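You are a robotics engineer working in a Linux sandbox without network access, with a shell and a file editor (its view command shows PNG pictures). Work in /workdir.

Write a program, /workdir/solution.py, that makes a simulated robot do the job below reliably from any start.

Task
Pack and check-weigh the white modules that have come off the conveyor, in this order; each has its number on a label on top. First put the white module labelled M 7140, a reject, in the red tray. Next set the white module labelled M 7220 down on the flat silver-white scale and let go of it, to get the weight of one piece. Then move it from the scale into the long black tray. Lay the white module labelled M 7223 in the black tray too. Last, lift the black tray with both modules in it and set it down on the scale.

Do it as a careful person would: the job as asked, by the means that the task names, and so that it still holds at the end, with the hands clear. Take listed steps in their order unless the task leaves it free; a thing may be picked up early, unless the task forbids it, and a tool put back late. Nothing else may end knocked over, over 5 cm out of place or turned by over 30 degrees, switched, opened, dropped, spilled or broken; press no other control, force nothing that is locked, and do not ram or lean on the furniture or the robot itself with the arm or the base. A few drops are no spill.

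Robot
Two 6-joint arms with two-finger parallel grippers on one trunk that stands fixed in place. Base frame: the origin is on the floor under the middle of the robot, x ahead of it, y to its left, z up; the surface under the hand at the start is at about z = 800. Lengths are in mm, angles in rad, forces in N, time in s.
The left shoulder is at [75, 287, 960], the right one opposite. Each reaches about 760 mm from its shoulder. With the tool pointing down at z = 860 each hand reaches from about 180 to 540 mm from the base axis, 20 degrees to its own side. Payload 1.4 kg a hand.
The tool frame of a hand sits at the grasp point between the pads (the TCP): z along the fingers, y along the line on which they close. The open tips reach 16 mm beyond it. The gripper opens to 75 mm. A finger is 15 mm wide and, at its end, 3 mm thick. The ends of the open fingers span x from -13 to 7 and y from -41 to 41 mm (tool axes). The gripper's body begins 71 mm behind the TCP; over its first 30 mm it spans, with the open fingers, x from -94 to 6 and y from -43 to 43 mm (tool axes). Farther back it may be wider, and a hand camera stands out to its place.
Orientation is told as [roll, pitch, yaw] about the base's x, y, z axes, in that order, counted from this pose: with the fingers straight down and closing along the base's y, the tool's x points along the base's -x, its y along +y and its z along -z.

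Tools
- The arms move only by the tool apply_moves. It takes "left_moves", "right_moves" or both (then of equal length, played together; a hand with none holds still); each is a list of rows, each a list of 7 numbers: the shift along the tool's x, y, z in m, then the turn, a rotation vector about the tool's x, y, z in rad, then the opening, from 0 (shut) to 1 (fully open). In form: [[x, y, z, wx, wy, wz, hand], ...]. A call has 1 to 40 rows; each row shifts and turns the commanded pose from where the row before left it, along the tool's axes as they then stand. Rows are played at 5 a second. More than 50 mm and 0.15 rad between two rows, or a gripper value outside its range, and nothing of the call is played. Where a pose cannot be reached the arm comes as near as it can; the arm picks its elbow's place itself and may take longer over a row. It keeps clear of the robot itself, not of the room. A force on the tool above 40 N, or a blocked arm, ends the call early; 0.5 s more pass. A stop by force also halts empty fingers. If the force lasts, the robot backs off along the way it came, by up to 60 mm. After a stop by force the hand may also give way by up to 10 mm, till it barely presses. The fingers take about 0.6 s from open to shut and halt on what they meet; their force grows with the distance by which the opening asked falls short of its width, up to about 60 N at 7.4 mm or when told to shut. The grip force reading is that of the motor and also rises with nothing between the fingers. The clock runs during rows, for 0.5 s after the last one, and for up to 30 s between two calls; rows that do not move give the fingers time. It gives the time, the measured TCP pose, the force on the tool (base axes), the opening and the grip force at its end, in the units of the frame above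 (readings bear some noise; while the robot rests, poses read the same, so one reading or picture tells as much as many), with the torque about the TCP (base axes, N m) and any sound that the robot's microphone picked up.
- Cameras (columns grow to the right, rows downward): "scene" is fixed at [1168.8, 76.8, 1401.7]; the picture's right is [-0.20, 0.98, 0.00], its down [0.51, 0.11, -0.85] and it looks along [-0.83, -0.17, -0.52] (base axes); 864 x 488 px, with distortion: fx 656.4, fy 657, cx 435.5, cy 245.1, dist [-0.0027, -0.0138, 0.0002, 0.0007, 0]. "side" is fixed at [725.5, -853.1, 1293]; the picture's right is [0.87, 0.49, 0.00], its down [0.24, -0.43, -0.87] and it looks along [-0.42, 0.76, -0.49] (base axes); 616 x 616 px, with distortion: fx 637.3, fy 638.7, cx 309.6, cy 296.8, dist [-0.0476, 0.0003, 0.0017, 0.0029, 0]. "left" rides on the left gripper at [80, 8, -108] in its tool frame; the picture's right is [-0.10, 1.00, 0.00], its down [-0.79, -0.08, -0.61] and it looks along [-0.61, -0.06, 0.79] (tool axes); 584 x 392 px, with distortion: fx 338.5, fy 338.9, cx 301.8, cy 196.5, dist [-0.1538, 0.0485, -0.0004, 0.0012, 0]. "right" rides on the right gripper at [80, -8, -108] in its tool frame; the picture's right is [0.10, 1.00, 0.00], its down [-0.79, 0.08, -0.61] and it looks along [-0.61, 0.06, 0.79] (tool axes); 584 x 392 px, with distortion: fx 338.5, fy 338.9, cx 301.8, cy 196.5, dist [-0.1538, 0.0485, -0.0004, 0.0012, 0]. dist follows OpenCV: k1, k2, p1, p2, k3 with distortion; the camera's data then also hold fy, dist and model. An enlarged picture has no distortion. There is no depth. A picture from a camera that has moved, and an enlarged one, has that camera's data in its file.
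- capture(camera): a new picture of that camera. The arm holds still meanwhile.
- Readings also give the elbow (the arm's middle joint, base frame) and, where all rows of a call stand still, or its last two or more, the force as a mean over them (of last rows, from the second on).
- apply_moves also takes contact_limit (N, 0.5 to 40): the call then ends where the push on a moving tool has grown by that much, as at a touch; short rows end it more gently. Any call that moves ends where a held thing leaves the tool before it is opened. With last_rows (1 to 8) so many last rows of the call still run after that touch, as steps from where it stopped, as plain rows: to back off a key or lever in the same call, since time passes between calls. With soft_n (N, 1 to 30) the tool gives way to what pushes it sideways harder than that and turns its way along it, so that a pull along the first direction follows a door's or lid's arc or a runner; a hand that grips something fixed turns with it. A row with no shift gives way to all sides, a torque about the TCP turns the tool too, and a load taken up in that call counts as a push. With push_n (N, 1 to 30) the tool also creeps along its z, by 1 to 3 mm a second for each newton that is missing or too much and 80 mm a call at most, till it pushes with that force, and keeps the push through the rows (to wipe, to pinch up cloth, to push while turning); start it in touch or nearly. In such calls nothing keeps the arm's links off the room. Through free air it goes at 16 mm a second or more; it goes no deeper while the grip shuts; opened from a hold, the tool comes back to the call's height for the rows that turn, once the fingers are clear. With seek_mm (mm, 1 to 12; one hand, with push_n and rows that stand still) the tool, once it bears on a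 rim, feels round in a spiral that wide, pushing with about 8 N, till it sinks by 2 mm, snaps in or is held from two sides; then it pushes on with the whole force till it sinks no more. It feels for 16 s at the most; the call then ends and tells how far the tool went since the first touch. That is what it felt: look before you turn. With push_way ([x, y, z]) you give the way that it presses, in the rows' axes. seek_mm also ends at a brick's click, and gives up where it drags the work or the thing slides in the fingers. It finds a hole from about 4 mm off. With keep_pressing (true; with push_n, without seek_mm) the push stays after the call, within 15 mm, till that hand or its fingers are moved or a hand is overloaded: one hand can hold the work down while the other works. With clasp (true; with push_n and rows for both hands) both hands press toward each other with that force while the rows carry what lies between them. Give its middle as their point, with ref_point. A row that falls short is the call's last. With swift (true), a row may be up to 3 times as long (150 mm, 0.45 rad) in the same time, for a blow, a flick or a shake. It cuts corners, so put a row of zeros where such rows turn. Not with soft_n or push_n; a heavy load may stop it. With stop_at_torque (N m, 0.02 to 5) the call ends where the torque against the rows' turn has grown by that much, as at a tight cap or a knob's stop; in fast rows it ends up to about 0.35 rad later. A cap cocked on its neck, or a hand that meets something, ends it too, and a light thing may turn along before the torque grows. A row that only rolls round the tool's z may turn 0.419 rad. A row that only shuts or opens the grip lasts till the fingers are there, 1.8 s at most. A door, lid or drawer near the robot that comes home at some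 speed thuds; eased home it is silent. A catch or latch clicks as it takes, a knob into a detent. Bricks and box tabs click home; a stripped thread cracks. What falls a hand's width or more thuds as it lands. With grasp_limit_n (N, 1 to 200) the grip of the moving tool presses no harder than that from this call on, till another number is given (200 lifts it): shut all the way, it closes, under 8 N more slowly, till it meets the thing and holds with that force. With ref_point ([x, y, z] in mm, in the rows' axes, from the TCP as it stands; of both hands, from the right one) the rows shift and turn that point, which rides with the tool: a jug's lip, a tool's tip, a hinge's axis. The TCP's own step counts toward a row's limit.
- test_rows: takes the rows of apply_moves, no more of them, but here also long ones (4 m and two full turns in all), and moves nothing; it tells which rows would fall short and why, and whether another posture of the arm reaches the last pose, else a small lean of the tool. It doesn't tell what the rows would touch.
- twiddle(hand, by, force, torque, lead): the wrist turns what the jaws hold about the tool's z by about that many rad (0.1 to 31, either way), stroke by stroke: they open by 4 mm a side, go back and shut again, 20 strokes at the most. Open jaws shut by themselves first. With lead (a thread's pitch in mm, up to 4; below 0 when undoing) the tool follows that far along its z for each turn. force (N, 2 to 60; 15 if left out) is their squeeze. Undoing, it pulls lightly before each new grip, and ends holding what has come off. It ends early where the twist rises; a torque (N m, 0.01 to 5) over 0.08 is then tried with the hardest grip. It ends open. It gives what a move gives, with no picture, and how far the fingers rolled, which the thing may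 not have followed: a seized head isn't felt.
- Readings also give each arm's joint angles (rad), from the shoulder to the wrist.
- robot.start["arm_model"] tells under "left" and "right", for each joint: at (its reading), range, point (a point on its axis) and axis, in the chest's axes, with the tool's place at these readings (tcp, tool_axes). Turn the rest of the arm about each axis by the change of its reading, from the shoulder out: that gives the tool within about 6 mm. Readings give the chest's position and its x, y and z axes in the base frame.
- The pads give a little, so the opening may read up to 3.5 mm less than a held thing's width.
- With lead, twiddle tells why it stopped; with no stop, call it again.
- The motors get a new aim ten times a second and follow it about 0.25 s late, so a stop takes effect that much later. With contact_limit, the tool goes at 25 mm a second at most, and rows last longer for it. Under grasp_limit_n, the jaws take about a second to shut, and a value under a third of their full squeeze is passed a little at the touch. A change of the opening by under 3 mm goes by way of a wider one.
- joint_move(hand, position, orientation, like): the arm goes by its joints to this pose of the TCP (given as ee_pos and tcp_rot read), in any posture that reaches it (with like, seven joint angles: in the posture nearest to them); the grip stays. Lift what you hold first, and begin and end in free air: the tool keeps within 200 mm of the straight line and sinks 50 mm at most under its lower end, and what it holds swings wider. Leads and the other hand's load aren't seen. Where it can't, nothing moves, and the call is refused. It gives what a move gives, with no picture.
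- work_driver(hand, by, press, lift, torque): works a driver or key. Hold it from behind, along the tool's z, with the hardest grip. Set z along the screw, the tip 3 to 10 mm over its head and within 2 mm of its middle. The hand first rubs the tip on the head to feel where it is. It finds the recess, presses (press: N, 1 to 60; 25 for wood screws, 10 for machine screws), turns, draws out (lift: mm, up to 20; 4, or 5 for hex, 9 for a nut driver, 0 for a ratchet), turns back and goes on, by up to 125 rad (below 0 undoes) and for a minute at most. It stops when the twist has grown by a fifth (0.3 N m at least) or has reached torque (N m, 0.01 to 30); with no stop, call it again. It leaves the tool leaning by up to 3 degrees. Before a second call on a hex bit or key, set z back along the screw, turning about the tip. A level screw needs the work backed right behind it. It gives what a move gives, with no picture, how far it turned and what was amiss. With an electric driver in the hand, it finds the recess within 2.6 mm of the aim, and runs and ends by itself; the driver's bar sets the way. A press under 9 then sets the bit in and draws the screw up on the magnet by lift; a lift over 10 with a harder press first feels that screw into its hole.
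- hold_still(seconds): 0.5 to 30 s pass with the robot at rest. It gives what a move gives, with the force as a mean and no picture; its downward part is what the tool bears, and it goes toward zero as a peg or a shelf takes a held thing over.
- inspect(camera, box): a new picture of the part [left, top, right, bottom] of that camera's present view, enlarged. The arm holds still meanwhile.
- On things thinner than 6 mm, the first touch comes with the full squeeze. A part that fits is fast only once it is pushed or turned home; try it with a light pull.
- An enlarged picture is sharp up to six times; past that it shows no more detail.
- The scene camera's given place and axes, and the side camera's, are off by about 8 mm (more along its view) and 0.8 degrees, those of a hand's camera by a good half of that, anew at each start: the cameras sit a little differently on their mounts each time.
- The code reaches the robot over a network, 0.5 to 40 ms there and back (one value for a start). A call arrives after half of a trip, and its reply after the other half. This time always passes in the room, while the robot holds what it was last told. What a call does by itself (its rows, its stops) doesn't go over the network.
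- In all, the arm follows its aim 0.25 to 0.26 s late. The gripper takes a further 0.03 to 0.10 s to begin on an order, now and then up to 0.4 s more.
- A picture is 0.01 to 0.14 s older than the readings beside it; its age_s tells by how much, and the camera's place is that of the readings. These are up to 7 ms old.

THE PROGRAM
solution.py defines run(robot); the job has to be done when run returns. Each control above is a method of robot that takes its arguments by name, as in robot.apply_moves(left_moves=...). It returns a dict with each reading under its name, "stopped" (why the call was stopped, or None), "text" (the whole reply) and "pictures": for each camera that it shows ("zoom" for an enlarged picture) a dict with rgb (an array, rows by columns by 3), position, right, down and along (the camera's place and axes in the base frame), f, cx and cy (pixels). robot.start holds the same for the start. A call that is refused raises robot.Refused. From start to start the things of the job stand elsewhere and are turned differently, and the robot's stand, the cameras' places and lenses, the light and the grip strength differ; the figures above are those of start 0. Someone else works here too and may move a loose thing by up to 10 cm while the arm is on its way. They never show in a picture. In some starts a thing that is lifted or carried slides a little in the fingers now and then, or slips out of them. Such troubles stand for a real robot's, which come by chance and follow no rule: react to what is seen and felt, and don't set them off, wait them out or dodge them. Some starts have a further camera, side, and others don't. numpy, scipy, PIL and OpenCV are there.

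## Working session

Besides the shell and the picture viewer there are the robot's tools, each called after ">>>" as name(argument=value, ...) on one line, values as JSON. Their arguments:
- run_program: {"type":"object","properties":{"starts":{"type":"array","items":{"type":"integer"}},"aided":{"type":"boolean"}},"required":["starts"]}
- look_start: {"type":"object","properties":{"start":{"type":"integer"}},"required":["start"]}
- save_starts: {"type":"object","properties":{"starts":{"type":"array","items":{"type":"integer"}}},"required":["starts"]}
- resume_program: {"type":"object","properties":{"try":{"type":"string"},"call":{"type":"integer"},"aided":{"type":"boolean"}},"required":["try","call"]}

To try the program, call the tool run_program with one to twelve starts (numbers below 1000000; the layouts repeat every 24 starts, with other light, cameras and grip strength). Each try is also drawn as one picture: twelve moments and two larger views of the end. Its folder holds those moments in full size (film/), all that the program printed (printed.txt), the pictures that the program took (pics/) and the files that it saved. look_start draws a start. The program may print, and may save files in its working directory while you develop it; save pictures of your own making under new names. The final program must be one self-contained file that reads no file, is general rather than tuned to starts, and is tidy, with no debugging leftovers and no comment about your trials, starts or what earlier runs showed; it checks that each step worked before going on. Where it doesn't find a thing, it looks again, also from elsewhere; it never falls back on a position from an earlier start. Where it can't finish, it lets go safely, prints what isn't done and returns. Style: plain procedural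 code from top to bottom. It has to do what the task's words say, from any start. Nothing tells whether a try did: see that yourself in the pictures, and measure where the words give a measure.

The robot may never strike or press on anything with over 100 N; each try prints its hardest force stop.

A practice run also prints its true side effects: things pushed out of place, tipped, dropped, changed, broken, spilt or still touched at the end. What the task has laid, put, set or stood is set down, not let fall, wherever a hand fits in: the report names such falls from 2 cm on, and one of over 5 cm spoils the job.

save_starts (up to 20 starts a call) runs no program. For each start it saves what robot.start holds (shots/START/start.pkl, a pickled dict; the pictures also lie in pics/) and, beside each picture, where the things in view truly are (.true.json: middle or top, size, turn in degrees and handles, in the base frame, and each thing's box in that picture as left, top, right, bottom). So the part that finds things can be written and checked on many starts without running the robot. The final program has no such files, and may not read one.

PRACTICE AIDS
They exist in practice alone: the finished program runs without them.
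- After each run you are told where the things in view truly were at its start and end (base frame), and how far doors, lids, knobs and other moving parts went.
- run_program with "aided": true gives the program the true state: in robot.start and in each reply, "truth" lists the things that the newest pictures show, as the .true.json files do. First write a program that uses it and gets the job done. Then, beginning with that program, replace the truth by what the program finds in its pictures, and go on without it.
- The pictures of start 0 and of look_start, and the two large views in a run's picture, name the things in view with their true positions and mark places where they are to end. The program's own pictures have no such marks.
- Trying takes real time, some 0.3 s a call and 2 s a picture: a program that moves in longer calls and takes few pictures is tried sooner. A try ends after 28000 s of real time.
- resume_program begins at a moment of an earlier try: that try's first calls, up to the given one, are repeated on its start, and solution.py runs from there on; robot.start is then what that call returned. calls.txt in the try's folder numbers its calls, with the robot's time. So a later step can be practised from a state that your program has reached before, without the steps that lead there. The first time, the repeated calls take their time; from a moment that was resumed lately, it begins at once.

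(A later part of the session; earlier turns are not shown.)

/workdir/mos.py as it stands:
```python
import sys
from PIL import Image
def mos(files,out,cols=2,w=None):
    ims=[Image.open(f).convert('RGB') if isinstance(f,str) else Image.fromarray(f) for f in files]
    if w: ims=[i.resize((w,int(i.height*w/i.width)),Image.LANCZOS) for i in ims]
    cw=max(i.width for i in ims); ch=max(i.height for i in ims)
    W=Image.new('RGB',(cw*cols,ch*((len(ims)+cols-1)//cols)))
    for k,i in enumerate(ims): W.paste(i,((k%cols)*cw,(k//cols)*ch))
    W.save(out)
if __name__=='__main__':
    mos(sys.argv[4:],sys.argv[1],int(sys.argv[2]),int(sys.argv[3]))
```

View /workdir/pics/a.png

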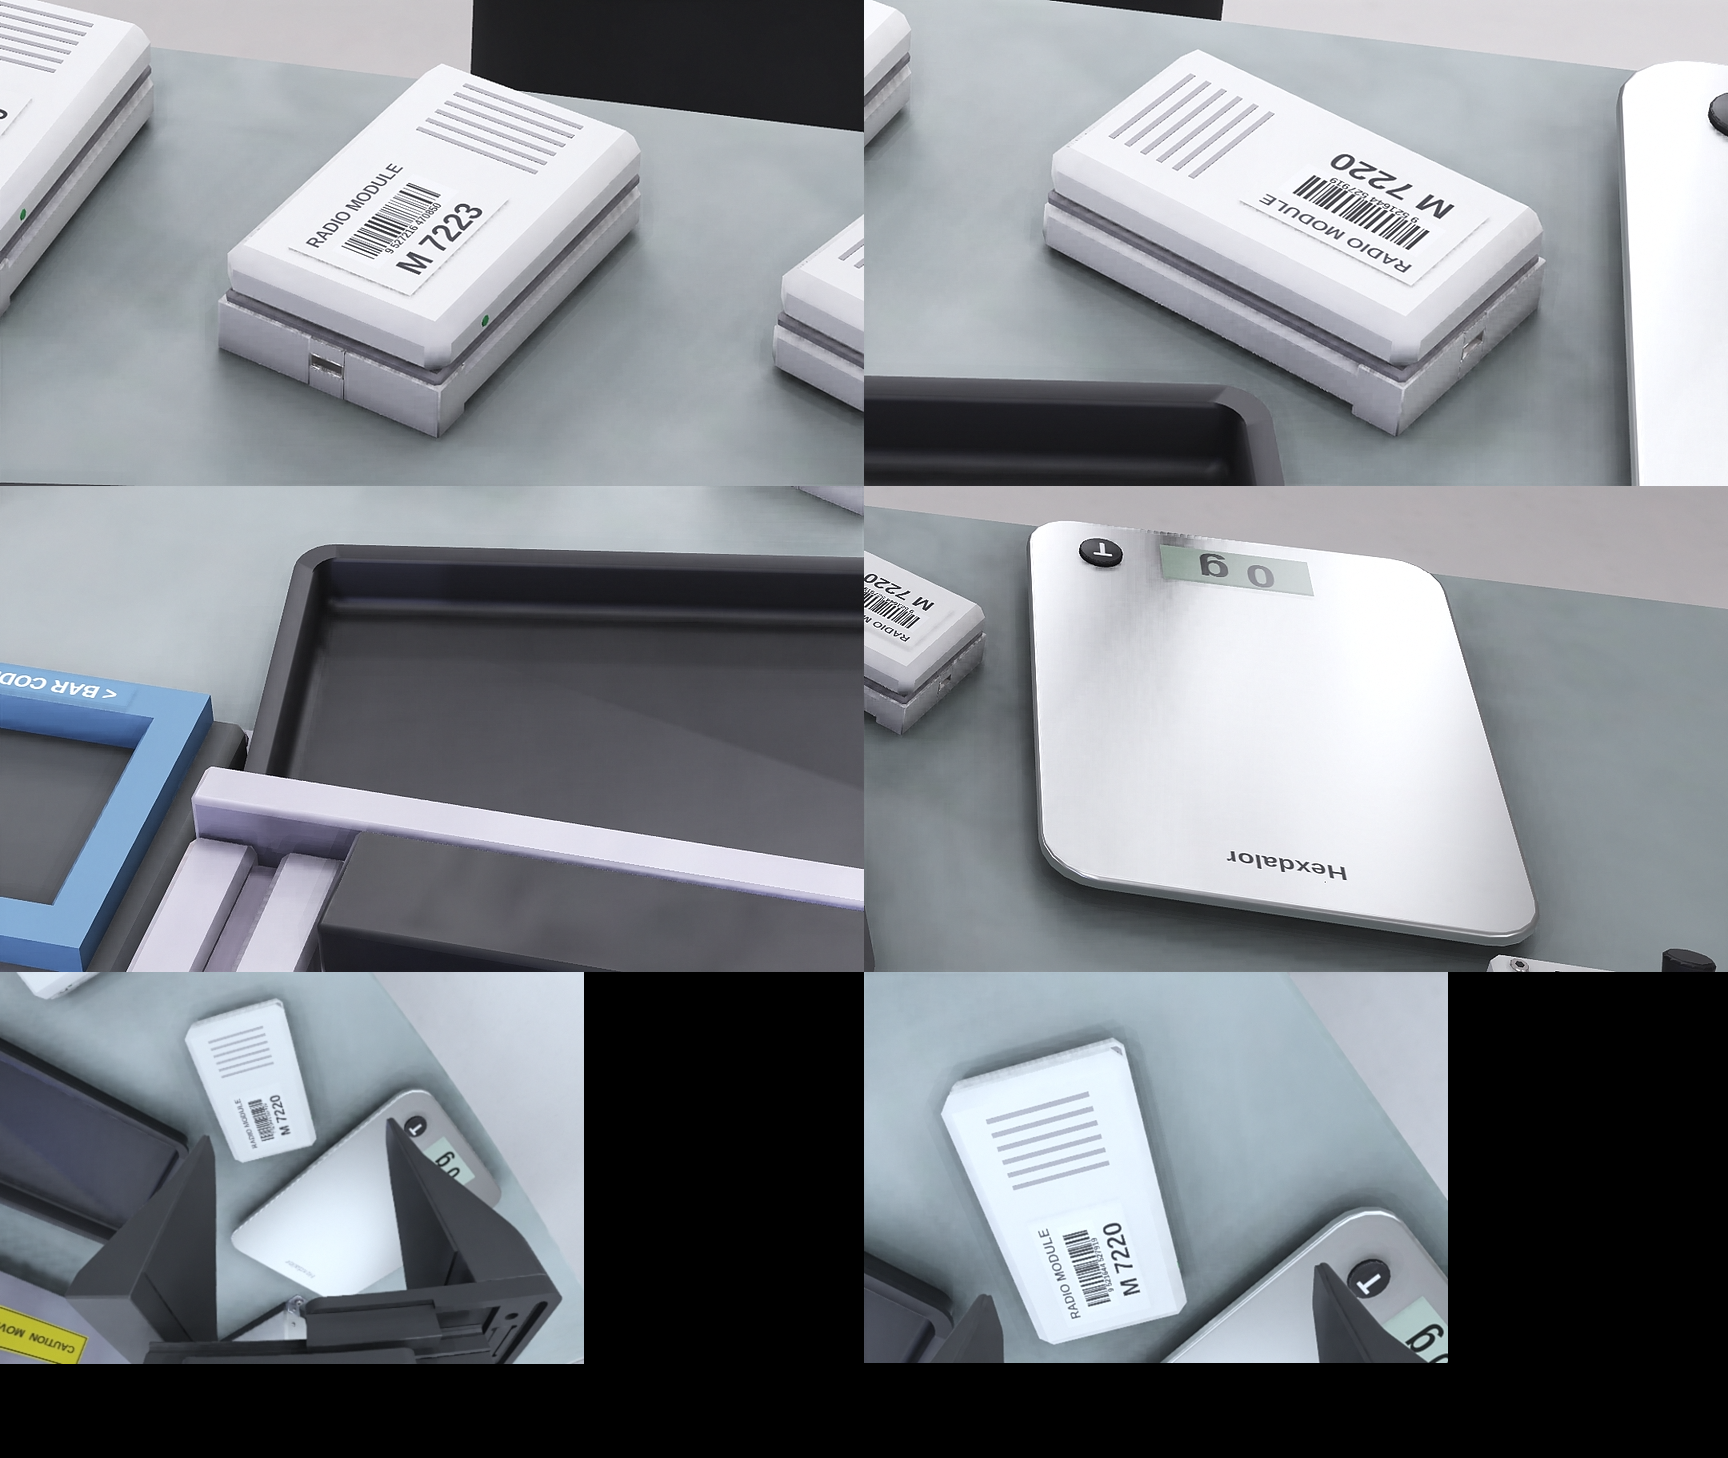

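```bash
mkdir -p /workdir/dev; cd /workdir/dev; cat > kin0.py <<'E'
import numpy as np, cv2, pickle, json
from math import sin, cos, pi, radians, degrees, atan2
DOWN=np.diag([-1.,1,-1])
def rot(v): return cv2.Rodrigues(np.asarray(v,float))[0]
def rotvec(R): return cv2.Rodrigues(R)[0].ravel()
def tool_rot(roll,pitch,yaw): return rot([0,0,yaw])@rot([0,pitch,0])@rot([roll,0,0])@DOWN
J=[0,1,3,4,5,6]
def make_arm(start,hand):
    m=start['arm_model'][hand]; c=np.array([0,0,960.])
    ax=np.array(m['axis'])[J]; ax/=np.linalg.norm(ax,axis=1)[:,None]
    u,_,vt=np.linalg.svd(np.array(m['tool_axes']).T)
    return dict(at=np.array(m['at'])[J],range=np.array(m['range'])[J],point=np.array(m['point'])[J]+c,axis=ax,tcp=np.array(m['tcp'])+c,R=u@vt)
def fk(a,q):
    R=np.eye(3);t=np.zeros(3);P=[];A=[]
    for p,w,d in zip(a['point'],a['axis'],q-a['at']):
        P.append(R@p+t);A.append(R@w)
        S=rot(w*d); t=R@(p-S@p)+t; R=R@S
    return R@a['tcp']+t,R@a['R'],np.array(P),np.array(A)
def ik(a,p,R,q=None,m=0.1):
    lo,hi=a['range'][:,0]+m,a['range'][:,1]-m; hi=hi.copy();hi[2]=2.5
    if q is None:
        d=p-a['point'][0]; az=atan2(d[1],d[0]); yaw=atan2(-R[1,1-1],-R[0,0])
        s=a['axis'][0,2]
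        q=np.array([s*az,0.9,1.7,0.8,1.57,((yaw-az+pi)%(2*pi)-pi)*a['axis'][5,2]]); q=np.clip(q,lo,hi)
    for i in range(30):
        t,S,P,A=fk(a,q); e=np.r_[p-t,200*rotvec(R@S.T)]
        if np.linalg.norm(e)<.2: break
        Jm=np.c_[np.cross(A,t-P),200*A].T
        dq=np.linalg.solve(Jm.T@Jm+100*np.eye(6),Jm.T@e); dq*=min(1,.5/np.abs(dq).max())
        q=np.clip(q+dq,lo,hi)
    return q,np.linalg.norm(e)
def load(s):
    st=pickle.load(open(f'/workdir/shots/{s}/start.pkl','rb'))
    th={}
    for c in st['pictures']:
        for x in json.load(open(f'/workdir/shots/{s}/pics/000_{c}.true.json'))['things']:
            th[(x['name'],tuple(x.get('centre',x.get('top'))))]=x
    return st,list(th.values())
E
cat > reach.py <<'E'
from kin0 import *
def minlean(a,p,yaws,rolls=(0,),leans=(0,10,20,25,30,35,40,45)):
    for l in leans:
        for y in yaws:
          for r in rolls:
            if ik(a,np.array(p,float),tool_rot(radians(r),-radians(l),radians(y)))[1]<1: return l
    return -1
for s in range(24):
    st,th=load(s); A={h:make_arm(st,h) for h in('left','right')}
    g=lambda n:[x for x in th if x['name']==n]
    mods=sorted(g('radio module'),key=lambda x:x['centre'][1]); tr=g('parts tray')[0]; pan=g('kitchen scale pan')[0]; red=g('red reject tray')[0]
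    ty=(tr['yaw'])%180; u=np.array([cos(radians(ty)),sin(radians(ty)),0]); n=np.array([u[1],-u[0],0]); c=np.array(tr['centre'])+[0,0,14]
    o=f"{s:2d} pick"
    for m,hs in zip(mods,(['right'],['right','left'],['left'])):
        o+=' '+'/'.join(str(minlean(A[h],np.array(m['centre'])+[0,0,7],[m['yaw'],m['yaw']+180])) for h in hs)
    o+=f"  red {minlean(A['right'],np.array(red['top'])+[0,0,22],[red['yaw']+k*90 for k in range(4)])}"
    o+=f"  slotL(left) {minlean(A['left'],c+70*u-8*n,[ty-90])} / along {minlean(A['left'],c+75*u-15*n,[ty-180])} slotR(right) {minlean(A['right'],c-70*u-8*n,[ty-90])} (left) {minlean(A['left'],c-70*u-8*n,[ty-90])}"
    o+="  rim L %d R %d"%tuple(minlean(A[h],c-65*n,[ty,ty-180]) for h in('left','right'))
    o+="  rim(roll8) L %d R %d"%tuple(minlean(A[h],c-65*n,[ty,ty-180],(8,-8)) for h in('left','right'))
    o+="  onscale L %d R %d"%tuple(minlean(A[h],np.array(pan['top'])+[-65,0,25],[90,-90]) for h in('left','right'))
    sw=g('belt direction switch'); o+=f" sw {sw[0]['pivot'] if sw else ''}"
    print(o)
E
python3 reach.py; fc-list | head -20; python3 -c "import torch" ; pip list 2>/dev/null | head -40
```

```text
 0 pick 0 0/0 0  red 0  slotL(left) 20 / along 20 slotR(right) 20 (left) -1  rim L 25 R 0  rim(roll8) L 20 R 0  onscale L 0 R 45 sw 
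 1 pick 0 0/20 0  red 0  slotL(left) 30 / along 40 slotR(right) 20 (left) -1  rim L 35 R 0  rim(roll8) L 25 R 0  onscale L 0 R 45 sw 
 2 pick 0 0/10 0  red 0  slotL(left) 30 / along 45 slotR(right) 25 (left) -1  rim L 35 R 25  rim(roll8) L 25 R 10  onscale L 0 R -1 sw [690.0, 350.0, 860.0]
 3 pick 0 0/25 0  red 20  slotL(left) 35 / along -1 slotR(right) 35 (left) -1  rim L 40 R 45  rim(roll8) L 25 R 30  onscale L 0 R -1 sw 
 4 pick 0 30/0 0  red 35  slotL(left) 25 / along -1 slotR(right) -1 (left) 35  rim L 0 R -1  rim(roll8) L 0 R -1  onscale L 0 R -1 sw 
 5 pick 0 0/0 0  red 0  slotL(left) 40 / along 35 slotR(right) 40 (left) -1  rim L 40 R -1  rim(roll8) L 35 R -1  onscale L 0 R -1 sw [740.0, 250.0, 860.0]
 6 pick 0 0/20 0  red 0  slotL(left) 35 / along 45 slotR(right) 20 (left) -1  rim L 40 R 0  rim(roll8) L 30 R 0  onscale L 0 R 45 sw 
 7 pick 0 0/0 0  red 0  slotL(left) 10 / along 0 slotR(right) 35 (left) 25  rim L 0 R 40  rim(roll8) L 0 R 25  onscale L 0 R -1 sw [640.0, 300.0, 860.0]
 8 pick 0 0/10 0  red 0  slotL(left) 35 / along -1 slotR(right) 35 (left) 35  rim L -1 R 35  rim(roll8) L 0 R 30  onscale L 0 R -1 sw [690.0, 300.0, 860.0]
 9 pick 0 0/0 0  red 0  slotL(left) 30 / along -1 slotR(right) 25 (left) -1  rim L 40 R 25  rim(roll8) L 25 R 10  onscale L 0 R -1 sw 
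10 pick 0 0/0 0  red 0  slotL(left) 45 / along -1 slotR(right) -1 (left) 25  rim L 30 R 40  rim(roll8) L 20 R 40  onscale L 0 R -1 sw [690.0, 300.0, 860.0]
11 pick 0 0/0 0  red 0  slotL(left) 10 / along 10 slotR(right) 20 (left) 30  rim L 10 R 20  rim(roll8) L 0 R 10  onscale L 0 R -1 sw [690.0, 300.0, 860.0]
12 pick 0 0/0 0  red 0  slotL(left) 20 / along 20 slotR(right) 30 (left) 30  rim L 10 R 35  rim(roll8) L 0 R 25  onscale L 0 R -1 sw [690.0, 300.0, 860.0]
13 pick 0 0/25 0  red 0  slotL(left) 45 / along -1 slotR(right) 25 (left) -1  rim L -1 R 25  rim(roll8) L -1 R 20  onscale L 0 R -1 sw 
14 pick 0 20/0 0  red 0  slotL(left) 25 / along -1 slotR(right) 45 (left) 40  rim L 30 R -1  rim(roll8) L 0 R 45  onscale L 0 R -1 sw 
15 pick 0 0/0 0  red 0  slotL(left) 30 / along 40 slotR(right) 0 (left) -1  rim L 30 R 0  rim(roll8) L 20 R 0  onscale L 0 R 40 sw 
16 pick 0 0/20 0  red 0  slotL(left) 35 / along -1 slotR(right) 20 (left) -1  rim L -1 R 20  rim(roll8) L 35 R 10  onscale L 0 R -1 sw 
17 pick 0 0/0 0  red 0  slotL(left) 25 / along -1 slotR(right) 20 (left) 35  rim L 0 R 20  rim(roll8) L 0 R 20  onscale L 0 R -1 sw [640.0, 300.0, 860.0]
18 pick 0 0/0 0  red 0  slotL(left) 20 / along 10 slotR(right) 35 (left) 25  rim L 0 R 40  rim(roll8) L 0 R 35  onscale L 0 R -1 sw [690.0, 300.0, 860.0]
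19 pick 0 0/25 0  red 0  slotL(left) 40 / along -1 slotR(right) 10 (left) -1  rim L 45 R 0  rim(roll8) L 40 R 0  onscale L 0 R 35 sw 
20 pick 0 0/-1 0  red 0  slotL(left) 30 / along 40 slotR(right) 20 (left) -1  rim L 35 R 10  rim(roll8) L 25 R 0  onscale L 0 R -1 sw 
21 pick 0 35/10 0  red 20  slotL(left) 25 / along -1 slotR(right) -1 (left) 40  rim L 30 R -1  rim(roll8) L 0 R -1  onscale L 0 R -1 sw [740.0, 350.0, 860.0]
22 pick 0 0/0 0  red 0  slotL(left) 10 / along 0 slotR(right) 20 (left) 20  rim L 0 R 20  rim(roll8) L 0 R 10  onscale L 0 R -1 sw [640.0, 250.0, 860.0]
23 pick 0 0/10 0  red 0  slotL(left) 35 / along -1 slotR(right) 20 (left) -1  rim L 45 R 20  rim(roll8) L 25 R 10  onscale L 0 R -1 sw bash: fc-list: command not found
Traceback (most recent call last):
  File "<string>", line 1, in <module>
    import torch
ModuleNotFoundError: No module named 'torch'
```

```bash
cd /workdir/dev; cat > explib.py <<'E'
import numpy as np, cv2, pickle, json
from math import sin, cos, pi, radians, degrees, atan2
LOG=[]
S={}
UP=np.array([0,0,1.])
def keep(r,tag):
    if 'left_ee_pos' in r: S['r']=r
    if r.get('truth'): S['truth']=r['truth']
    if r.get('stopped'): print('   STOP',tag,r['stopped'])
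    return r
def pose(h):
    r=S['r']; return np.array(r[h+'_ee_pos']),tool_rot(*r[h+'_tcp_rot'])
def go(robot,h,ways,grip,step=30,turn=0.12,**kw):
    p,R=pose(h); rows=[]
    for p1,R1 in ways:
        w=rotvec(R.T@R1); n=max(1,int(np.ceil(max(np.linalg.norm(p1-p)/step,np.linalg.norm(w)/turn))))
        for i in range(n):
            rows.append([*(R.T@(p1-p)/n/1000),*(w/n),grip]); R=R@rot(w/n)
        p=p1
    for i in range(0,len(rows),40):
        r=keep(robot.apply_moves(**{h+'_moves':[[float(x) for x in row] for row in rows[i:i+40]]},**kw),'go')
        if r['stopped']: break
    return r
def grip(robot,h,g,n=3,**kw):
    return keep(robot.apply_moves(**{h+'_moves':[[0,0,0,0,0,0,g]]*n},**kw),'grip')
def snap(robot,cam,tag,box=None):
    r=robot.capture(camera=cam) if box is None else robot.inspect(camera=cam,box=box)
    keep(r,tag); LOG.append(dict(tag=tag,cam=cam,box=box,pic=list(r['pictures'].values())[0],truth=r.get('truth'),read={k:v for k,v in S['r'].items() if k not in('pictures','truth','text','arm_model')}))
    return r
def say(h,tag):
    r=S['r']; print(f"{tag:14s} t={r['t']} p={r[h+'_ee_pos']} rot={np.round(np.degrees(r[h+'_tcp_rot']),1)} F={r[h+'_contact_force']} M={r[h+'_moment']} w={r[h+'_grip_width']} gf={r[h+'_grasp_force']}")
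def things(name): return [x for x in S['truth'] if x['name']==name]
def short(x): return f"{x['centre']} yaw {x['yaw']} tilt {x['tilt']} z {x['foot_top_z']}"
def dump(robot): pickle.dump(dict(log=LOG,start=robot.start),open('log.pkl','wb'))
E
sed -n '1,/^def load/p' kin0.py | head -n -1 > kinpart.py
cat > e1.py <<'E'
def Rt(yaw,lean=0,roll=0): return tool_rot(radians(roll),-radians(lean),radians(yaw))
def pickyaw(a,p,yaws,lean):
    c=[(abs(q[5]),y) for y in yaws for q,e in [ik(a,p,Rt(y,lean))] if e<1]
    return (min(c)[1]+180)%360-180
def pick(robot,h,m,lean,tag):
    p=np.array(m['centre'])+[0,0,8]; y=pickyaw(S['A'][h],p,[m['yaw'],m['yaw']+180],lean); R=Rt(y,lean)
    go(robot,h,[(p-R[:,2]*90,R)],1); go(robot,h,[(p-R[:,2]*90,R)],1); say(h,tag+' hover'); snap(robot,h,tag+' hover'); snap(robot,h,tag+' hoverz',[150,0,450,200])
    go(robot,h,[(p-R[:,2]*35,R)],1);snap(robot,h,tag+' near')
    go(robot,h,[(p,R)],1,step=8); say(h,tag+' at'); print('   target',p); snap(robot,h,tag+' at')
    grip(robot,h,0,5); say(h,tag+' shut')
    go(robot,h,[(p+UP*50,R)],0,step=15); say(h,tag+' up'); snap(robot,h,tag+' up'); snap(robot,'scene',tag+' up')
    print('   ',[short(x) for x in things('radio module') if x['centre'][2]>840])
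def place(robot,h,p,y,lean,tag):
    R=Rt(y,lean); hv=p-R[:,2]*40+UP*35
    go(robot,h,[(hv,R)],0); go(robot,h,[(hv,R)],0); say(h,tag+' hover'); snap(robot,h,tag+' hover')
    go(robot,h,[(p+UP*30,R)],0); snap(robot,h,tag+' above'); snap(robot,'scene',tag+' above');say(h,tag+' above')
    print('   ',[short(x) for x in things('radio module') if x['centre'][2]>835])
    go(robot,h,[(p-UP*15,R)],0,step=4,contact_limit=5); say(h,tag+' touch'); print('   target',p)
    grip(robot,h,1,4); say(h,tag+' open')
    go(robot,h,[(pose(h)[0]-R[:,2]*90,R)],1,step=15); snap(robot,h,tag+' after'); snap(robot,'scene',tag+' after')
    print('   ',[short(x) for x in things('radio module')])
def run(robot):
    keep(robot.start,'start'); S['A']={h:make_arm(robot.start,h) for h in('left','right')}
    try:
        mods=sorted(things('radio module'),key=lambda x:x['centre'][1]); tr=things('parts tray')[0]; pan=things('kitchen scale pan')[0]; red=things('red reject tray')[0]
        ty=(tr['yaw'])%180; u=np.array([cos(radians(ty)),sin(radians(ty)),0]); n=np.array([u[1],-u[0],0]); c=np.array(tr['centre'])+[0,0,16]
        go(robot,'left',[(np.array([300,380,1000.]),Rt(0))],1)
        go(robot,'right',[(np.array([300,-250,1000.]),Rt(0))],1)
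        pick(robot,'right',mods[0],0,'m0')
        p=np.array(red['top'])+[0,0,23]
        place(robot,'right',p,pickyaw(S['A']['right'],p,[red['yaw']+90*k for k in range(4)],10),0,'red')
        go(robot,'right',[(np.array([300,-380,1000.]),Rt(0))],1)
        pick(robot,'left',mods[2],0,'m2')
        place(robot,'left',np.array(pan['top'])+[0,0,23],0,0,'scale')
        m=[x for x in things('radio module') if x['centre'][2]>828][0]
        pick(robot,'left',m,30,'m2b')
        place(robot,'left',c+85*u,ty-90,30,'slotL')
        go(robot,'left',[(np.array([300,380,1000.]),Rt(0))],1)
        pick(robot,'right',mods[1],25,'m1')
        place(robot,'right',c-85*u,ty-90,25,'slotR')
        go(robot,'right',[(np.array([300,-380,1000.]),Rt(0))],1)
        h='left'; p=c-65*n; p[2]=824; R=Rt(ty-180,15)
        go(robot,h,[(p-R[:,2]*90,R)],.6); go(robot,h,[(p-R[:,2]*90,R)],.6); say(h,'rim hover'); snap(robot,h,'rim hover')
        go(robot,h,[(p+UP*30,R)],.6);snap(robot,h,'rim near')
        go(robot,h,[(p-UP*10,R)],.6,step=4,contact_limit=4); say(h,'rim touch')
        p=pose(h)[0]+UP*3; go(robot,h,[(p,R)],.6); say(h,'rim at');snap(robot,h,'rim at')
        grip(robot,h,0,5); say(h,'rim shut')
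        go(robot,h,[(p+UP*50,R)],0,step=8); say(h,'rim up'); snap(robot,h,'rim up'); snap(robot,'scene','rim up'); print('   ',[short(x) for x in things('parts tray')])
        p2=np.array(pan['top'])+[-65,0,p[2]-800]; R=Rt(-90,15)
        go(robot,h,[(p2+UP*32,R)],0,step=15); say(h,'over scale'); snap(robot,h,'over scale'); snap(robot,'scene','over scale'); snap(robot,'side','over scale'); print('   ',[short(x) for x in things('parts tray')])
        go(robot,h,[(p2-UP*10,R)],0,step=4,contact_limit=8); say(h,'touch'); print(p2)
        snap(robot,'scene','touch'); print('   ',[short(x) for x in things('parts tray')])
        grip(robot,h,.5,4); go(robot,h,[(pose(h)[0]-R[:,2]*90,R)],.5,step=15); snap(robot,h,'end')
        go(robot,'left',[(np.array([300,380,1000.]),Rt(0))],1); snap(robot,'left','end');snap(robot,'scene','end')
    finally: dump(robot)
E
cat kinpart.py explib.py e1.py > ../solution.py
```

```text
(no output)
```

>>> run_program(starts=[22], aided=true)

```text
start 22: the program crashed; ended at 41 s after 49 calls; force stops 0; side effects: white part doesn't lie flat; radio module was let fall 3 cm into its place; picture: runs/004_start22/film.png
truly, at the start (base frame, mm): radio module middle [377.0, -190.0, 815.0], turned 121.0 degrees; red reject tray top [535.0, -194.0, 804.0], turned 177.0 degrees; radio module middle [393.0, 149.0, 815.0], turned 6.0 degrees; kitchen scale pan top [448.0, 356.0, 818.0], turned -90.0 degrees; black parts tray top [530.0, 56.0, 804.0], turned -90.0 degrees; radio module middle [390.0, 11.0, 815.0], turned 107.0 degrees; parts tray middle [530.0, 56.0, 811.0], turned -90.0 degrees; kitchen scale tare button middle [344.0, 301.0, 819.0], slid to -0.0 (shut 0.0, open 2.0); kitchen scale middle [430.0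, 356.0, 809.0], turned -90.0 degrees; belt direction switch middle [628.0, 250.0, 886.0], turned to -25.0 degrees (shut -25.0, open 25.0); firmware button middle [635.0, -445.0, 833.0], slid to -0.0 (shut 0.0, open 4.0); belt stop button middle [640.0, 310.0, 868.0], slid to -0.0 (shut 0.0, open 4.0); reject tray middle [535.0, -194.0, 812.0], turned 177.0 degrees; belt start button middle [640.0, 365.0, 868.0], slid to -0.0 (shut 0.0, open 4.0); shuttle switch middle [703.0, 250.0, 886.0], turned to -25.0 degrees (shut -25.0, open 25.0)
truly, at the end (base frame, mm): radio module middle [524.0, -207.0, 829.0], turned 160.0 degrees; red reject tray top [535.0, -194.0, 804.0], turned 177.0 degrees; radio module middle [447.0, 355.0, 833.0], turned -2.0 degrees; kitchen scale pan top [448.0, 356.0, 818.0], turned -90.0 degrees; black parts tray top [530.0, 56.0, 804.0], turned -90.0 degrees; radio module middle [390.0, 11.0, 815.0], turned 107.0 degrees; parts tray middle [530.0, 56.0, 811.0], turned -90.0 degrees; kitchen scale middle [430.0, 356.0, 809.0], turned -90.0 degrees; kitchen scale tare button middle [344.0, 301.0, 819.0], slid to -0.0 (shut 0.0, open 2.0); belt start button middle [640.0, 365.0, 868.0], slid to -0.0 (shut 0.0, open 4.0); belt stop button middle [640.0, 310.0, 868.0], slid to -0.0 (shut 0.0, open 4.0); belt direction switch middle [628.0, 250.0, 886.0], turned to -25.0 degrees (shut -25.0, open 25.0); main switch middle [645.0, 435.0, 874.0], turned to 90.0 degrees (shut 0.0, open 90.0); belt speed dial middle [712.0, 365.0, 872.0], turned to 90.0 degrees (shut 0.0, open 180.0); reset button middle [712.0, 310.0, 868.0], slid to -0.0 (shut 0.0, open 4.0); shuttle switch middle [703.0, 250.0, 886.0], turned to -25.0 degrees (shut -25.0, open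 25.0)
truly, parts that move: kitchen scale tare button slides from 0 (shut) to 2 (open) mm: -0 at the start, -0 to -0 on the way, -0 at the end; belt direction switch turns from -25 (shut) to 25 (open) degrees: -25 at the start, -25 to -25 on the way, -25 at the end; firmware button slides from 0 (shut) to 4 (open) mm: -0 at the start, -0 to -0 on the way, -0 at the end; belt stop button slides from 0 (shut) to 4 (open) mm: -0 at the start, -0 to -0 on the way, -0 at the end; belt start button slides from 0 (shut) to 4 (open) mm: -0 at the start, -0 to -0 on the way, -0 at the end; shuttle switch turns from -25 (shut) to 25 (open) degrees: -25 at the start, -25 to -25 on the way, -25 at the end; main switch turns from 0 (shut) to 90 (open) degrees: 90 at the start, 90 to 90 on the way, 90 at the end; belt speed dial turns from 0 (shut) to 180 (open) degrees: 90 at the start, 90 to 90 on the way, 90 at the end
[ 0.  -0.3 -8.7] F=[-0.9, 0.1, -0.6] M=[-0.02, -0.03, 0.0] w=75.1 gf=0.1
    ['[524.0, -207.0, 829.0] yaw 160.0 tilt 12 z [804.0, 855.0]', '[393.0, 149.0, 815.0] yaw 6.0 tilt 0 z [800.0, 830.0]', '[390.0, 11.0, 815.0] yaw 107.0 tilt 0 z [800.0, 830.0]']
m2 hover       t=25.8 p=[392.8, 148.8, 912.5] rot=[-0.1  0.1  6.2] F=[-4.4, 2.2, -1.2] M=[-0.05, -0.05, -0.06] w=75.0 gf=0.1
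m2 at          t=28.3 p=[392.1, 144.8, 826.0] rot=[-0.9  0.3  5.8] F=[-0.2, -0.3, 2.1] M=[-0.05, 0.12, 0.0] w=75.0 gf=0.1
   target [393. 149. 823.]
m2 shut        t=30.0 p=[390.2, 148.2, 822.7] rot=[0.1 0.5 5.8] F=[-2.2, 0.9, 2.3] M=[-0.08, -0.08, 0.05] w=61.9 gf=56.8
m2 up          t=31.3 p=[391.0, 149.9, 860.5] rot=[0.9 1.  5.8] F=[-0.8, 0.4, -3.7] M=[-0.08, -0.05, -0.01] w=61.9 gf=57.3
    ['[391.0, 156.0, 851.0] yaw 3.0 tilt 1 z [836.0, 867.0]']
scale hover    t=34.2 p=[449.1, 357.1, 917.5] rot=[ 0.  -0.3 -0.1] F=[0.1, 0.5, 0.2] M=[0.05, 0.01, 0.05] w=61.5 gf=55.0
scale above    t=35.1 p=[448.3, 355.7, 873.6] rot=[-0.2 -0.1 -0.1] F=[-0.7, 0.2, 1.3] M=[0.04, 0.03, -0.03] w=61.5 gf=55.1
    ['[448.0, 355.0, 863.0] yaw -2.0 tilt 2 z [846.0, 880.0]']
   STOP go stopped in row 9 (left hand): the force on the tool changed by as much as was asked; the commanded pose now lies on the row's line, as far along as the tool got
scale touch    t=37.5 p=[447.9, 356.0, 845.5] rot=[-0.1  0.  -0.1] F=[0.5, 0.9, 0.5] M=[0.04, 0.04, -0.01] w=61.5 gf=54.8
   target [448. 356. 841.]
scale open     t=39.0 p=[448.0, 356.3, 845.5] rot=[-0.1 -0.1 -0.1] F=[0.6, -0.3, -0.3] M=[-0.02, -0.03, -0.02] w=75.0 gf=0.1
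    ['[524.0, -207.0, 829.0] yaw 160.0 tilt 12 z [804.0, 855.0]', '[447.0, 355.0, 833.0] yaw -2.0 tilt 0 z [818.0, 848.0]', '[390.0, 11.0, 815.0] yaw 107.0 tilt 0 z [800.0, 830.0]']
Traceback (most recent call last):
  File "solution.py", line 101, in run
    pick(robot,'left',m,30,'m2b')
    ~~~~^^^^^^^^^^^^^^^^^^^^^^^^^
  File "solution.py", line 71, in pick
    p=np.array(m['centre'])+[0,0,8]; y=pickyaw(S['A'][h],p,[m['yaw'],m['yaw']+180],lean); R=Rt(y,lean)
                                       ~~~~~~~^^^^^^^^^^^^^^^^^^^^^^^^^^^^^^^^^^^^^^^^^^
  File "solution.py", line 69, in pickyaw
    return (min(c)[1]+180)%360-180
            ~~~^^^
ValueError: min() iterable argument is empty
```

```bash
cd /workdir; head -14 runs/004_start22/printed.txt | cut -c1-220; cat > dev/lg.py <<'E'
import pickle,glob,sys
sys.path.insert(0,'/workdir')
from mos import mos
def lg(n): return pickle.load(open(glob.glob(f'/workdir/runs/{int(n):03d}_*/log.pkl')[0],'rb'))
if __name__=='__main__':
    L=lg(sys.argv[1])['log']
    if len(sys.argv)==2: print([(i,x['cam'],x['tag']) for i,x in enumerate(L)])
    else: mos([L[int(i)]['pic']['rgb'] for i in sys.argv[4:]],'/workdir/pics/a.png',int(sys.argv[2]),int(sys.argv[3]))
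E
python3 dev/lg.py 4;  python3 dev/lg.py 4 3 584 0 2 3 4 6 7 8 9 17
```

```text
m0 hover       t=7.1 p=[377.3, -189.9, 912.8] rot=[ -0.1  -0.1 -59. ] F=[3.7, 1.1, 1.9] M=[-0.01, 0.07, 0.04] w=74.9 gf=0.0
m0 at          t=9.6 p=[375.9, -190.0, 822.8] rot=[  0.1  -0.1 -59.1] F=[-0.5, 0.1, 1.3] M=[-0.03, 0.0, 0.02] w=74.9 gf=0.1
   target [ 377. -190.  823.]
m0 shut        t=11.3 p=[376.0, -190.2, 822.6] rot=[  0.   -0.1 -59.1] F=[-2.4, -0.5, 2.3] M=[-0.06, -0.09, 0.03] w=61.3 gf=56.7
m0 up          t=12.6 p=[371.3, -190.9, 861.7] rot=[ -1.8   0.6 -59. ] F=[1.4, -0.4, -3.5] M=[-0.02, -0.05, 0.0] w=61.3 gf=56.5
    ['[371.0, -191.0, 853.0] yaw 120.0 tilt 2 z [837.0, 870.0]']
red hover      t=15.5 p=[510.4, -194.0, 905.2] rot=[  0.6  -1.6 -12.1] F=[0.0, 0.2, 1.1] M=[0.0, -0.02, -0.05] w=61.3 gf=56.7
red above      t=16.2 p=[516.0, -193.5, 886.9] rot=[ 0.2 -0.9 -9. ] F=[-12.8, -3.2, -1.1] M=[-0.06, -0.07, -0.06] w=61.3 gf=56.6
    ['[517.0, -195.0, 878.0] yaw 170.0 tilt 2 z [861.0, 896.0]']
   STOP go stopped in row 3 (right hand): the force on the tool changed by as much as was asked; the commanded pose now lies on the row's line, as far along as the tool got
red touch      t=17.4 p=[516.8, -194.7, 881.5] rot=[ 0.2 -0.7 -8.7] F=[-8.6, -2.4, -2.2] M=[-0.02, -0.06, -0.03] w=61.3 gf=56.9
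   target [ 535. -194.  827.]
red open       t=19.3 p=[516.0, -194.4, 877.6] rot=[ 0.  -0.3 -8.7] F=[-0.9, 0.1, -0.6] M=[-0.02, -0.03, 0.0] w=75.1 gf=0.1
    ['[524.0, -207.0, 829.0] yaw 160.0 tilt 12 z [804.0, 855.0]', '[393.0, 149.0, 815.0] yaw 6.0 tilt 0 z [800.0, 830.0]', '[390.0, 11.0, 815.0] yaw 107.0 tilt 0 z [800.0, 830.0]']
[(0, 'right', 'm0 hover'), (1, 'right', 'm0 hoverz'), (2, 'right', 'm0 near'), (3, 'right', 'm0 at'), (4, 'right', 'm0 up'), (5, 'scene', 'm0 up'), (6, 'right', 'red hover'), (7, 'right', 'red above'), (8, 'scene', 'red above'), (9, 'right', 'red after'), (10, 'scene', 'red after'), (11, 'left', 'm2 hover'), (12, 'left', 'm2 hoverz'), (13, 'left', 'm2 near'), (14, 'left', 'm2 at'), (15, 'left', 'm2 up'), (16, 'scene', 'm2 up'), (17, 'left', 'scale hover'), (18, 'left', 'scale above'), (19, 'scene', 'scale above'), (20, 'left', 'scale after'), (21, 'scene', 'scale after')]
```

View /workdir/pics/a.png

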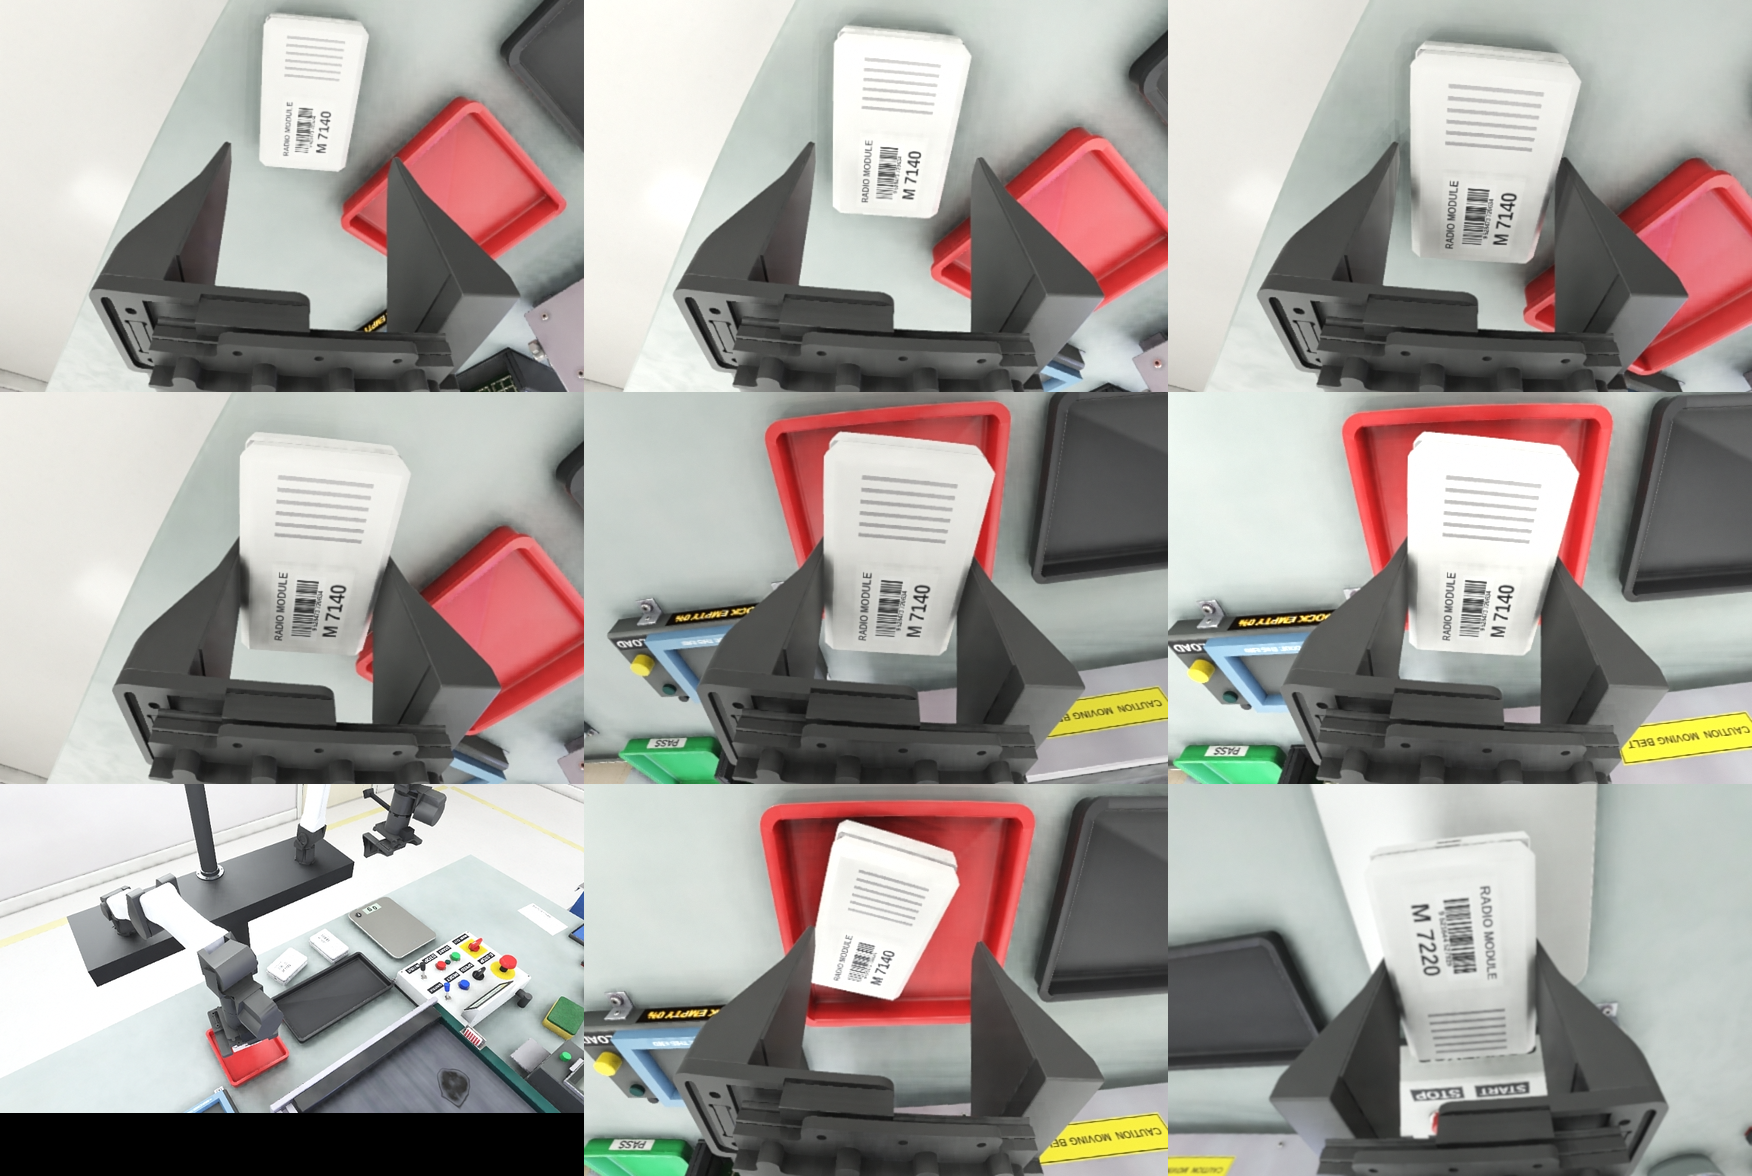

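```bash
cd /workdir/dev; sed -i "s/pick(robot,'right',mods\[0\],0,'m0')/pick(robot,'right',mods[0],15,'m0')/; s/for k in range(4)\],10),0,'red')/for k in range(4)],15),15,'red')/; s/x\['centre'\]\[2\]>828/x['centre'][2]>828 and x['centre'][1]>100/; s/step=4,contact_limit=5/step=4,contact_limit=8/" e1.py; cat kinpart.py explib.py e1.py > ../solution.py
```

```text
(no output)
```

>>> run_program(starts=[22], aided=true)

```text
start 22: the program ran to its end; ended at 117 s after 121 calls; force stops 0; side effects: none; picture: runs/005_start22/film.png
truly, at the start (base frame, mm): radio module middle [377.0, -190.0, 815.0], turned 121.0 degrees; red reject tray top [535.0, -194.0, 804.0], turned 177.0 degrees; radio module middle [393.0, 149.0, 815.0], turned 6.0 degrees; kitchen scale pan top [448.0, 356.0, 818.0], turned -90.0 degrees; black parts tray top [530.0, 56.0, 804.0], turned -90.0 degrees; radio module middle [390.0, 11.0, 815.0], turned 107.0 degrees; parts tray middle [530.0, 56.0, 811.0], turned -90.0 degrees; kitchen scale tare button middle [344.0, 301.0, 819.0], slid to -0.0 (shut 0.0, open 2.0); kitchen scale middle [430.0, 356.0, 809.0], turned -90.0 degrees; belt direction switch middle [628.0, 250.0, 886.0], turned to -25.0 degrees (shut -25.0, open 25.0); firmware button middle [635.0, -445.0, 833.0], slid to -0.0 (shut 0.0, open 4.0); belt stop button middle [640.0, 310.0, 868.0], slid to -0.0 (shut 0.0, open 4.0); reject tray middle [535.0, -194.0, 812.0], turned 177.0 degrees; belt start button middle [640.0, 365.0, 868.0], slid to -0.0 (shut 0.0, open 4.0); shuttle switch middle [703.0, 250.0, 886.0], turned to -25.0 degrees (shut -25.0, open 25.0)
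truly, at the end (base frame, mm): radio module middle [369.0, -197.0, 815.0], turned 119.0 degrees; red reject tray top [533.0, -212.0, 804.0], turned -176.0 degrees; radio module middle [453.0, 429.0, 837.0], turned -7.0 degrees; kitchen scale pan top [448.0, 356.0, 818.0], turned -90.0 degrees; black parts tray top [454.0, 339.0, 822.0], turned -91.0 degrees; radio module middle [463.0, 255.0, 837.0], turned -2.0 degrees; parts tray middle [454.0, 339.0, 829.0], turned -91.0 degrees; kitchen scale tare button middle [344.0, 301.0, 819.0], slid to -0.0 (shut 0.0, open 2.0); kitchen scale middle [430.0, 356.0, 809.0], turned -90.0 degrees; reject tray middle [533.0, -212.0, 812.0], turned -176.0 degrees; belt start button middle [640.0, 365.0, 868.0], slid to -0.0 (shut 0.0, open 4.0); belt direction switch middle [628.0, 250.0, 886.0], turned to -25.0 degrees (shut -25.0, open 25.0); belt stop button middle [640.0, 310.0, 868.0], slid to -0.0 (shut 0.0, open 4.0); main switch middle [645.0, 435.0, 874.0], turned to 90.0 degrees (shut 0.0, open 90.0); firmware button middle [635.0, -445.0, 833.0], slid to -0.0 (shut 0.0, open 4.0); belt speed dial middle [712.0, 365.0, 872.0], turned to 90.0 degrees (shut 0.0, open 180.0)
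truly, parts that move: kitchen scale tare button slides from 0 (shut) to 2 (open) mm: -0 at the start, -0 to -0 on the way, -0 at the end; belt direction switch turns from -25 (shut) to 25 (open) degrees: -25 at the start, -25 to -25 on the way, -25 at the end; firmware button slides from 0 (shut) to 4 (open) mm: -0 at the start, -0 to -0 on the way, -0 at the end; belt stop button slides from 0 (shut) to 4 (open) mm: -0 at the start, -0 to -0 on the way, -0 at the end; belt start button slides from 0 (shut) to 4 (open) mm: -0 at the start, -0 to -0 on the way, -0 at the end; shuttle switch turns from -25 (shut) to 25 (open) degrees: -25 at the start, -25 to -25 on the way, -25 at the end; main switch turns from 0 (shut) to 90 (open) degrees: 90 at the start, 90 to 90 on the way, 90 at the end; belt speed dial turns from 0 (shut) to 180 (open) degrees: 90 at the start, 90 to 90 on the way, 90 at the end
 t=73.1 p=[388.9, 11.7, 823.8] rot=[  0.  -25.4 107.2] F=[-4.0, -3.3, 1.5] M=[0.1, -0.08, 0.02] w=61.5 gf=56.2
m1 up          t=74.4 p=[385.9, 7.4, 855.8] rot=[  2.5 -24.  105.6] F=[0.6, 0.7, -3.1] M=[0.08, 0.0, 0.03] w=61.5 gf=56.7
    ['[385.0, 7.0, 846.0] yaw 107.0 tilt 3 z [828.0, 863.0]']
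slotR hover    t=79.1 p=[513.6, -28.6, 899.4] rot=[  0.1 -25.   -0.2] F=[4.1, 3.8, 0.1] M=[-0.04, 0.05, 0.0] w=61.5 gf=57.1
slotR above    t=80.0 p=[530.6, -29.8, 858.8] rot=[  0.  -25.2  -0.7] F=[-4.6, -3.1, -0.3] M=[-0.06, 0.04, -0.04] w=61.5 gf=56.8
    ['[534.0, -33.0, 849.0] yaw 0.0 tilt 3 z [831.0, 866.0]']
   STOP go stopped in row 12 (right hand): the force on the tool changed by as much as was asked; the commanded pose now lies on the row's line, as far along as the tool got
slotR touch    t=83.2 p=[538.8, -23.9, 830.3] rot=[  0.8 -27.6  -0.6] F=[8.1, 4.9, 0.2] M=[-0.08, 0.02, 0.03] w=61.5 gf=56.7
   target [530. -29. 827.]
slotR open     t=85.6 p=[539.1, -24.4, 830.0] rot=[  0.8 -27.6  -0.6] F=[0.2, -0.4, -0.5] M=[0.0, -0.01, 0.02] w=75.0 gf=0.0
    ['[369.0, -197.0, 815.0] yaw 119.0 tilt 0 z [800.0, 830.0]', '[527.0, 145.0, 819.0] yaw -5.0 tilt 0 z [804.0, 834.0]', '[544.0, -29.0, 819.0] yaw 0.0 tilt 0 z [804.0, 834.0]']
rim hover      t=94.8 p=[464.7, 78.8, 912.7] rot=[  0.2 -15.2 -90.2] F=[-9.3, 5.2, -0.7] M=[-0.04, -0.11, -0.03] w=45.0 gf=0.2
   STOP go stopped in row 9 (left hand): the force on the tool changed by as much as was asked; the commanded pose now lies on the row's line, as far along as the tool got
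rim touch      t=98.2 p=[462.9, 55.5, 828.9] rot=[ -0.7 -14.8 -90. ] F=[-2.6, 1.7, -0.1] M=[0.0, 0.0, -0.01] w=45.0 gf=0.0
rim at         t=98.9 p=[463.8, 54.9, 829.3] rot=[ -0.5 -14.9 -89.7] F=[3.7, -1.7, 0.2] M=[0.03, -0.01, -0.03] w=45.0 gf=0.0
rim shut       t=100.9 p=[466.1, 54.9, 830.4] rot=[  0.2 -14.6 -89.8] F=[4.4, -2.3, 0.2] M=[-0.04, -0.22, 0.04] w=3.7 gf=56.9
rim up         t=102.8 p=[450.4, 61.5, 859.7] rot=[ -3.9 -13.2 -88.9] F=[-1.2, 0.2, -6.3] M=[-0.01, 0.13, 0.0] w=3.7 gf=56.7
    ['[515.0, 61.0, 835.0] yaw -91.0 tilt 7 z [813.0, 857.0]']
over scale     t=107.5 p=[385.7, 350.5, 880.4] rot=[  0.3 -16.7 -89.8] F=[5.3, 0.3, -3.2] M=[0.1, 0.17, 0.07] w=3.7 gf=57.3
    ['[451.0, 335.0, 863.0] yaw -91.0 tilt 6 z [835.0, 891.0]']
touch          t=110.3 p=[388.6, 355.8, 851.2] rot=[  2.2 -15.3 -90.6] F=[1.3, -0.2, -0.5] M=[0.12, 0.07, 0.08] w=3.7 gf=57.0
[383.  356.  849.9]
    ['[454.0, 340.0, 837.0] yaw -91.0 tilt 4 z [815.0, 859.0]']
```

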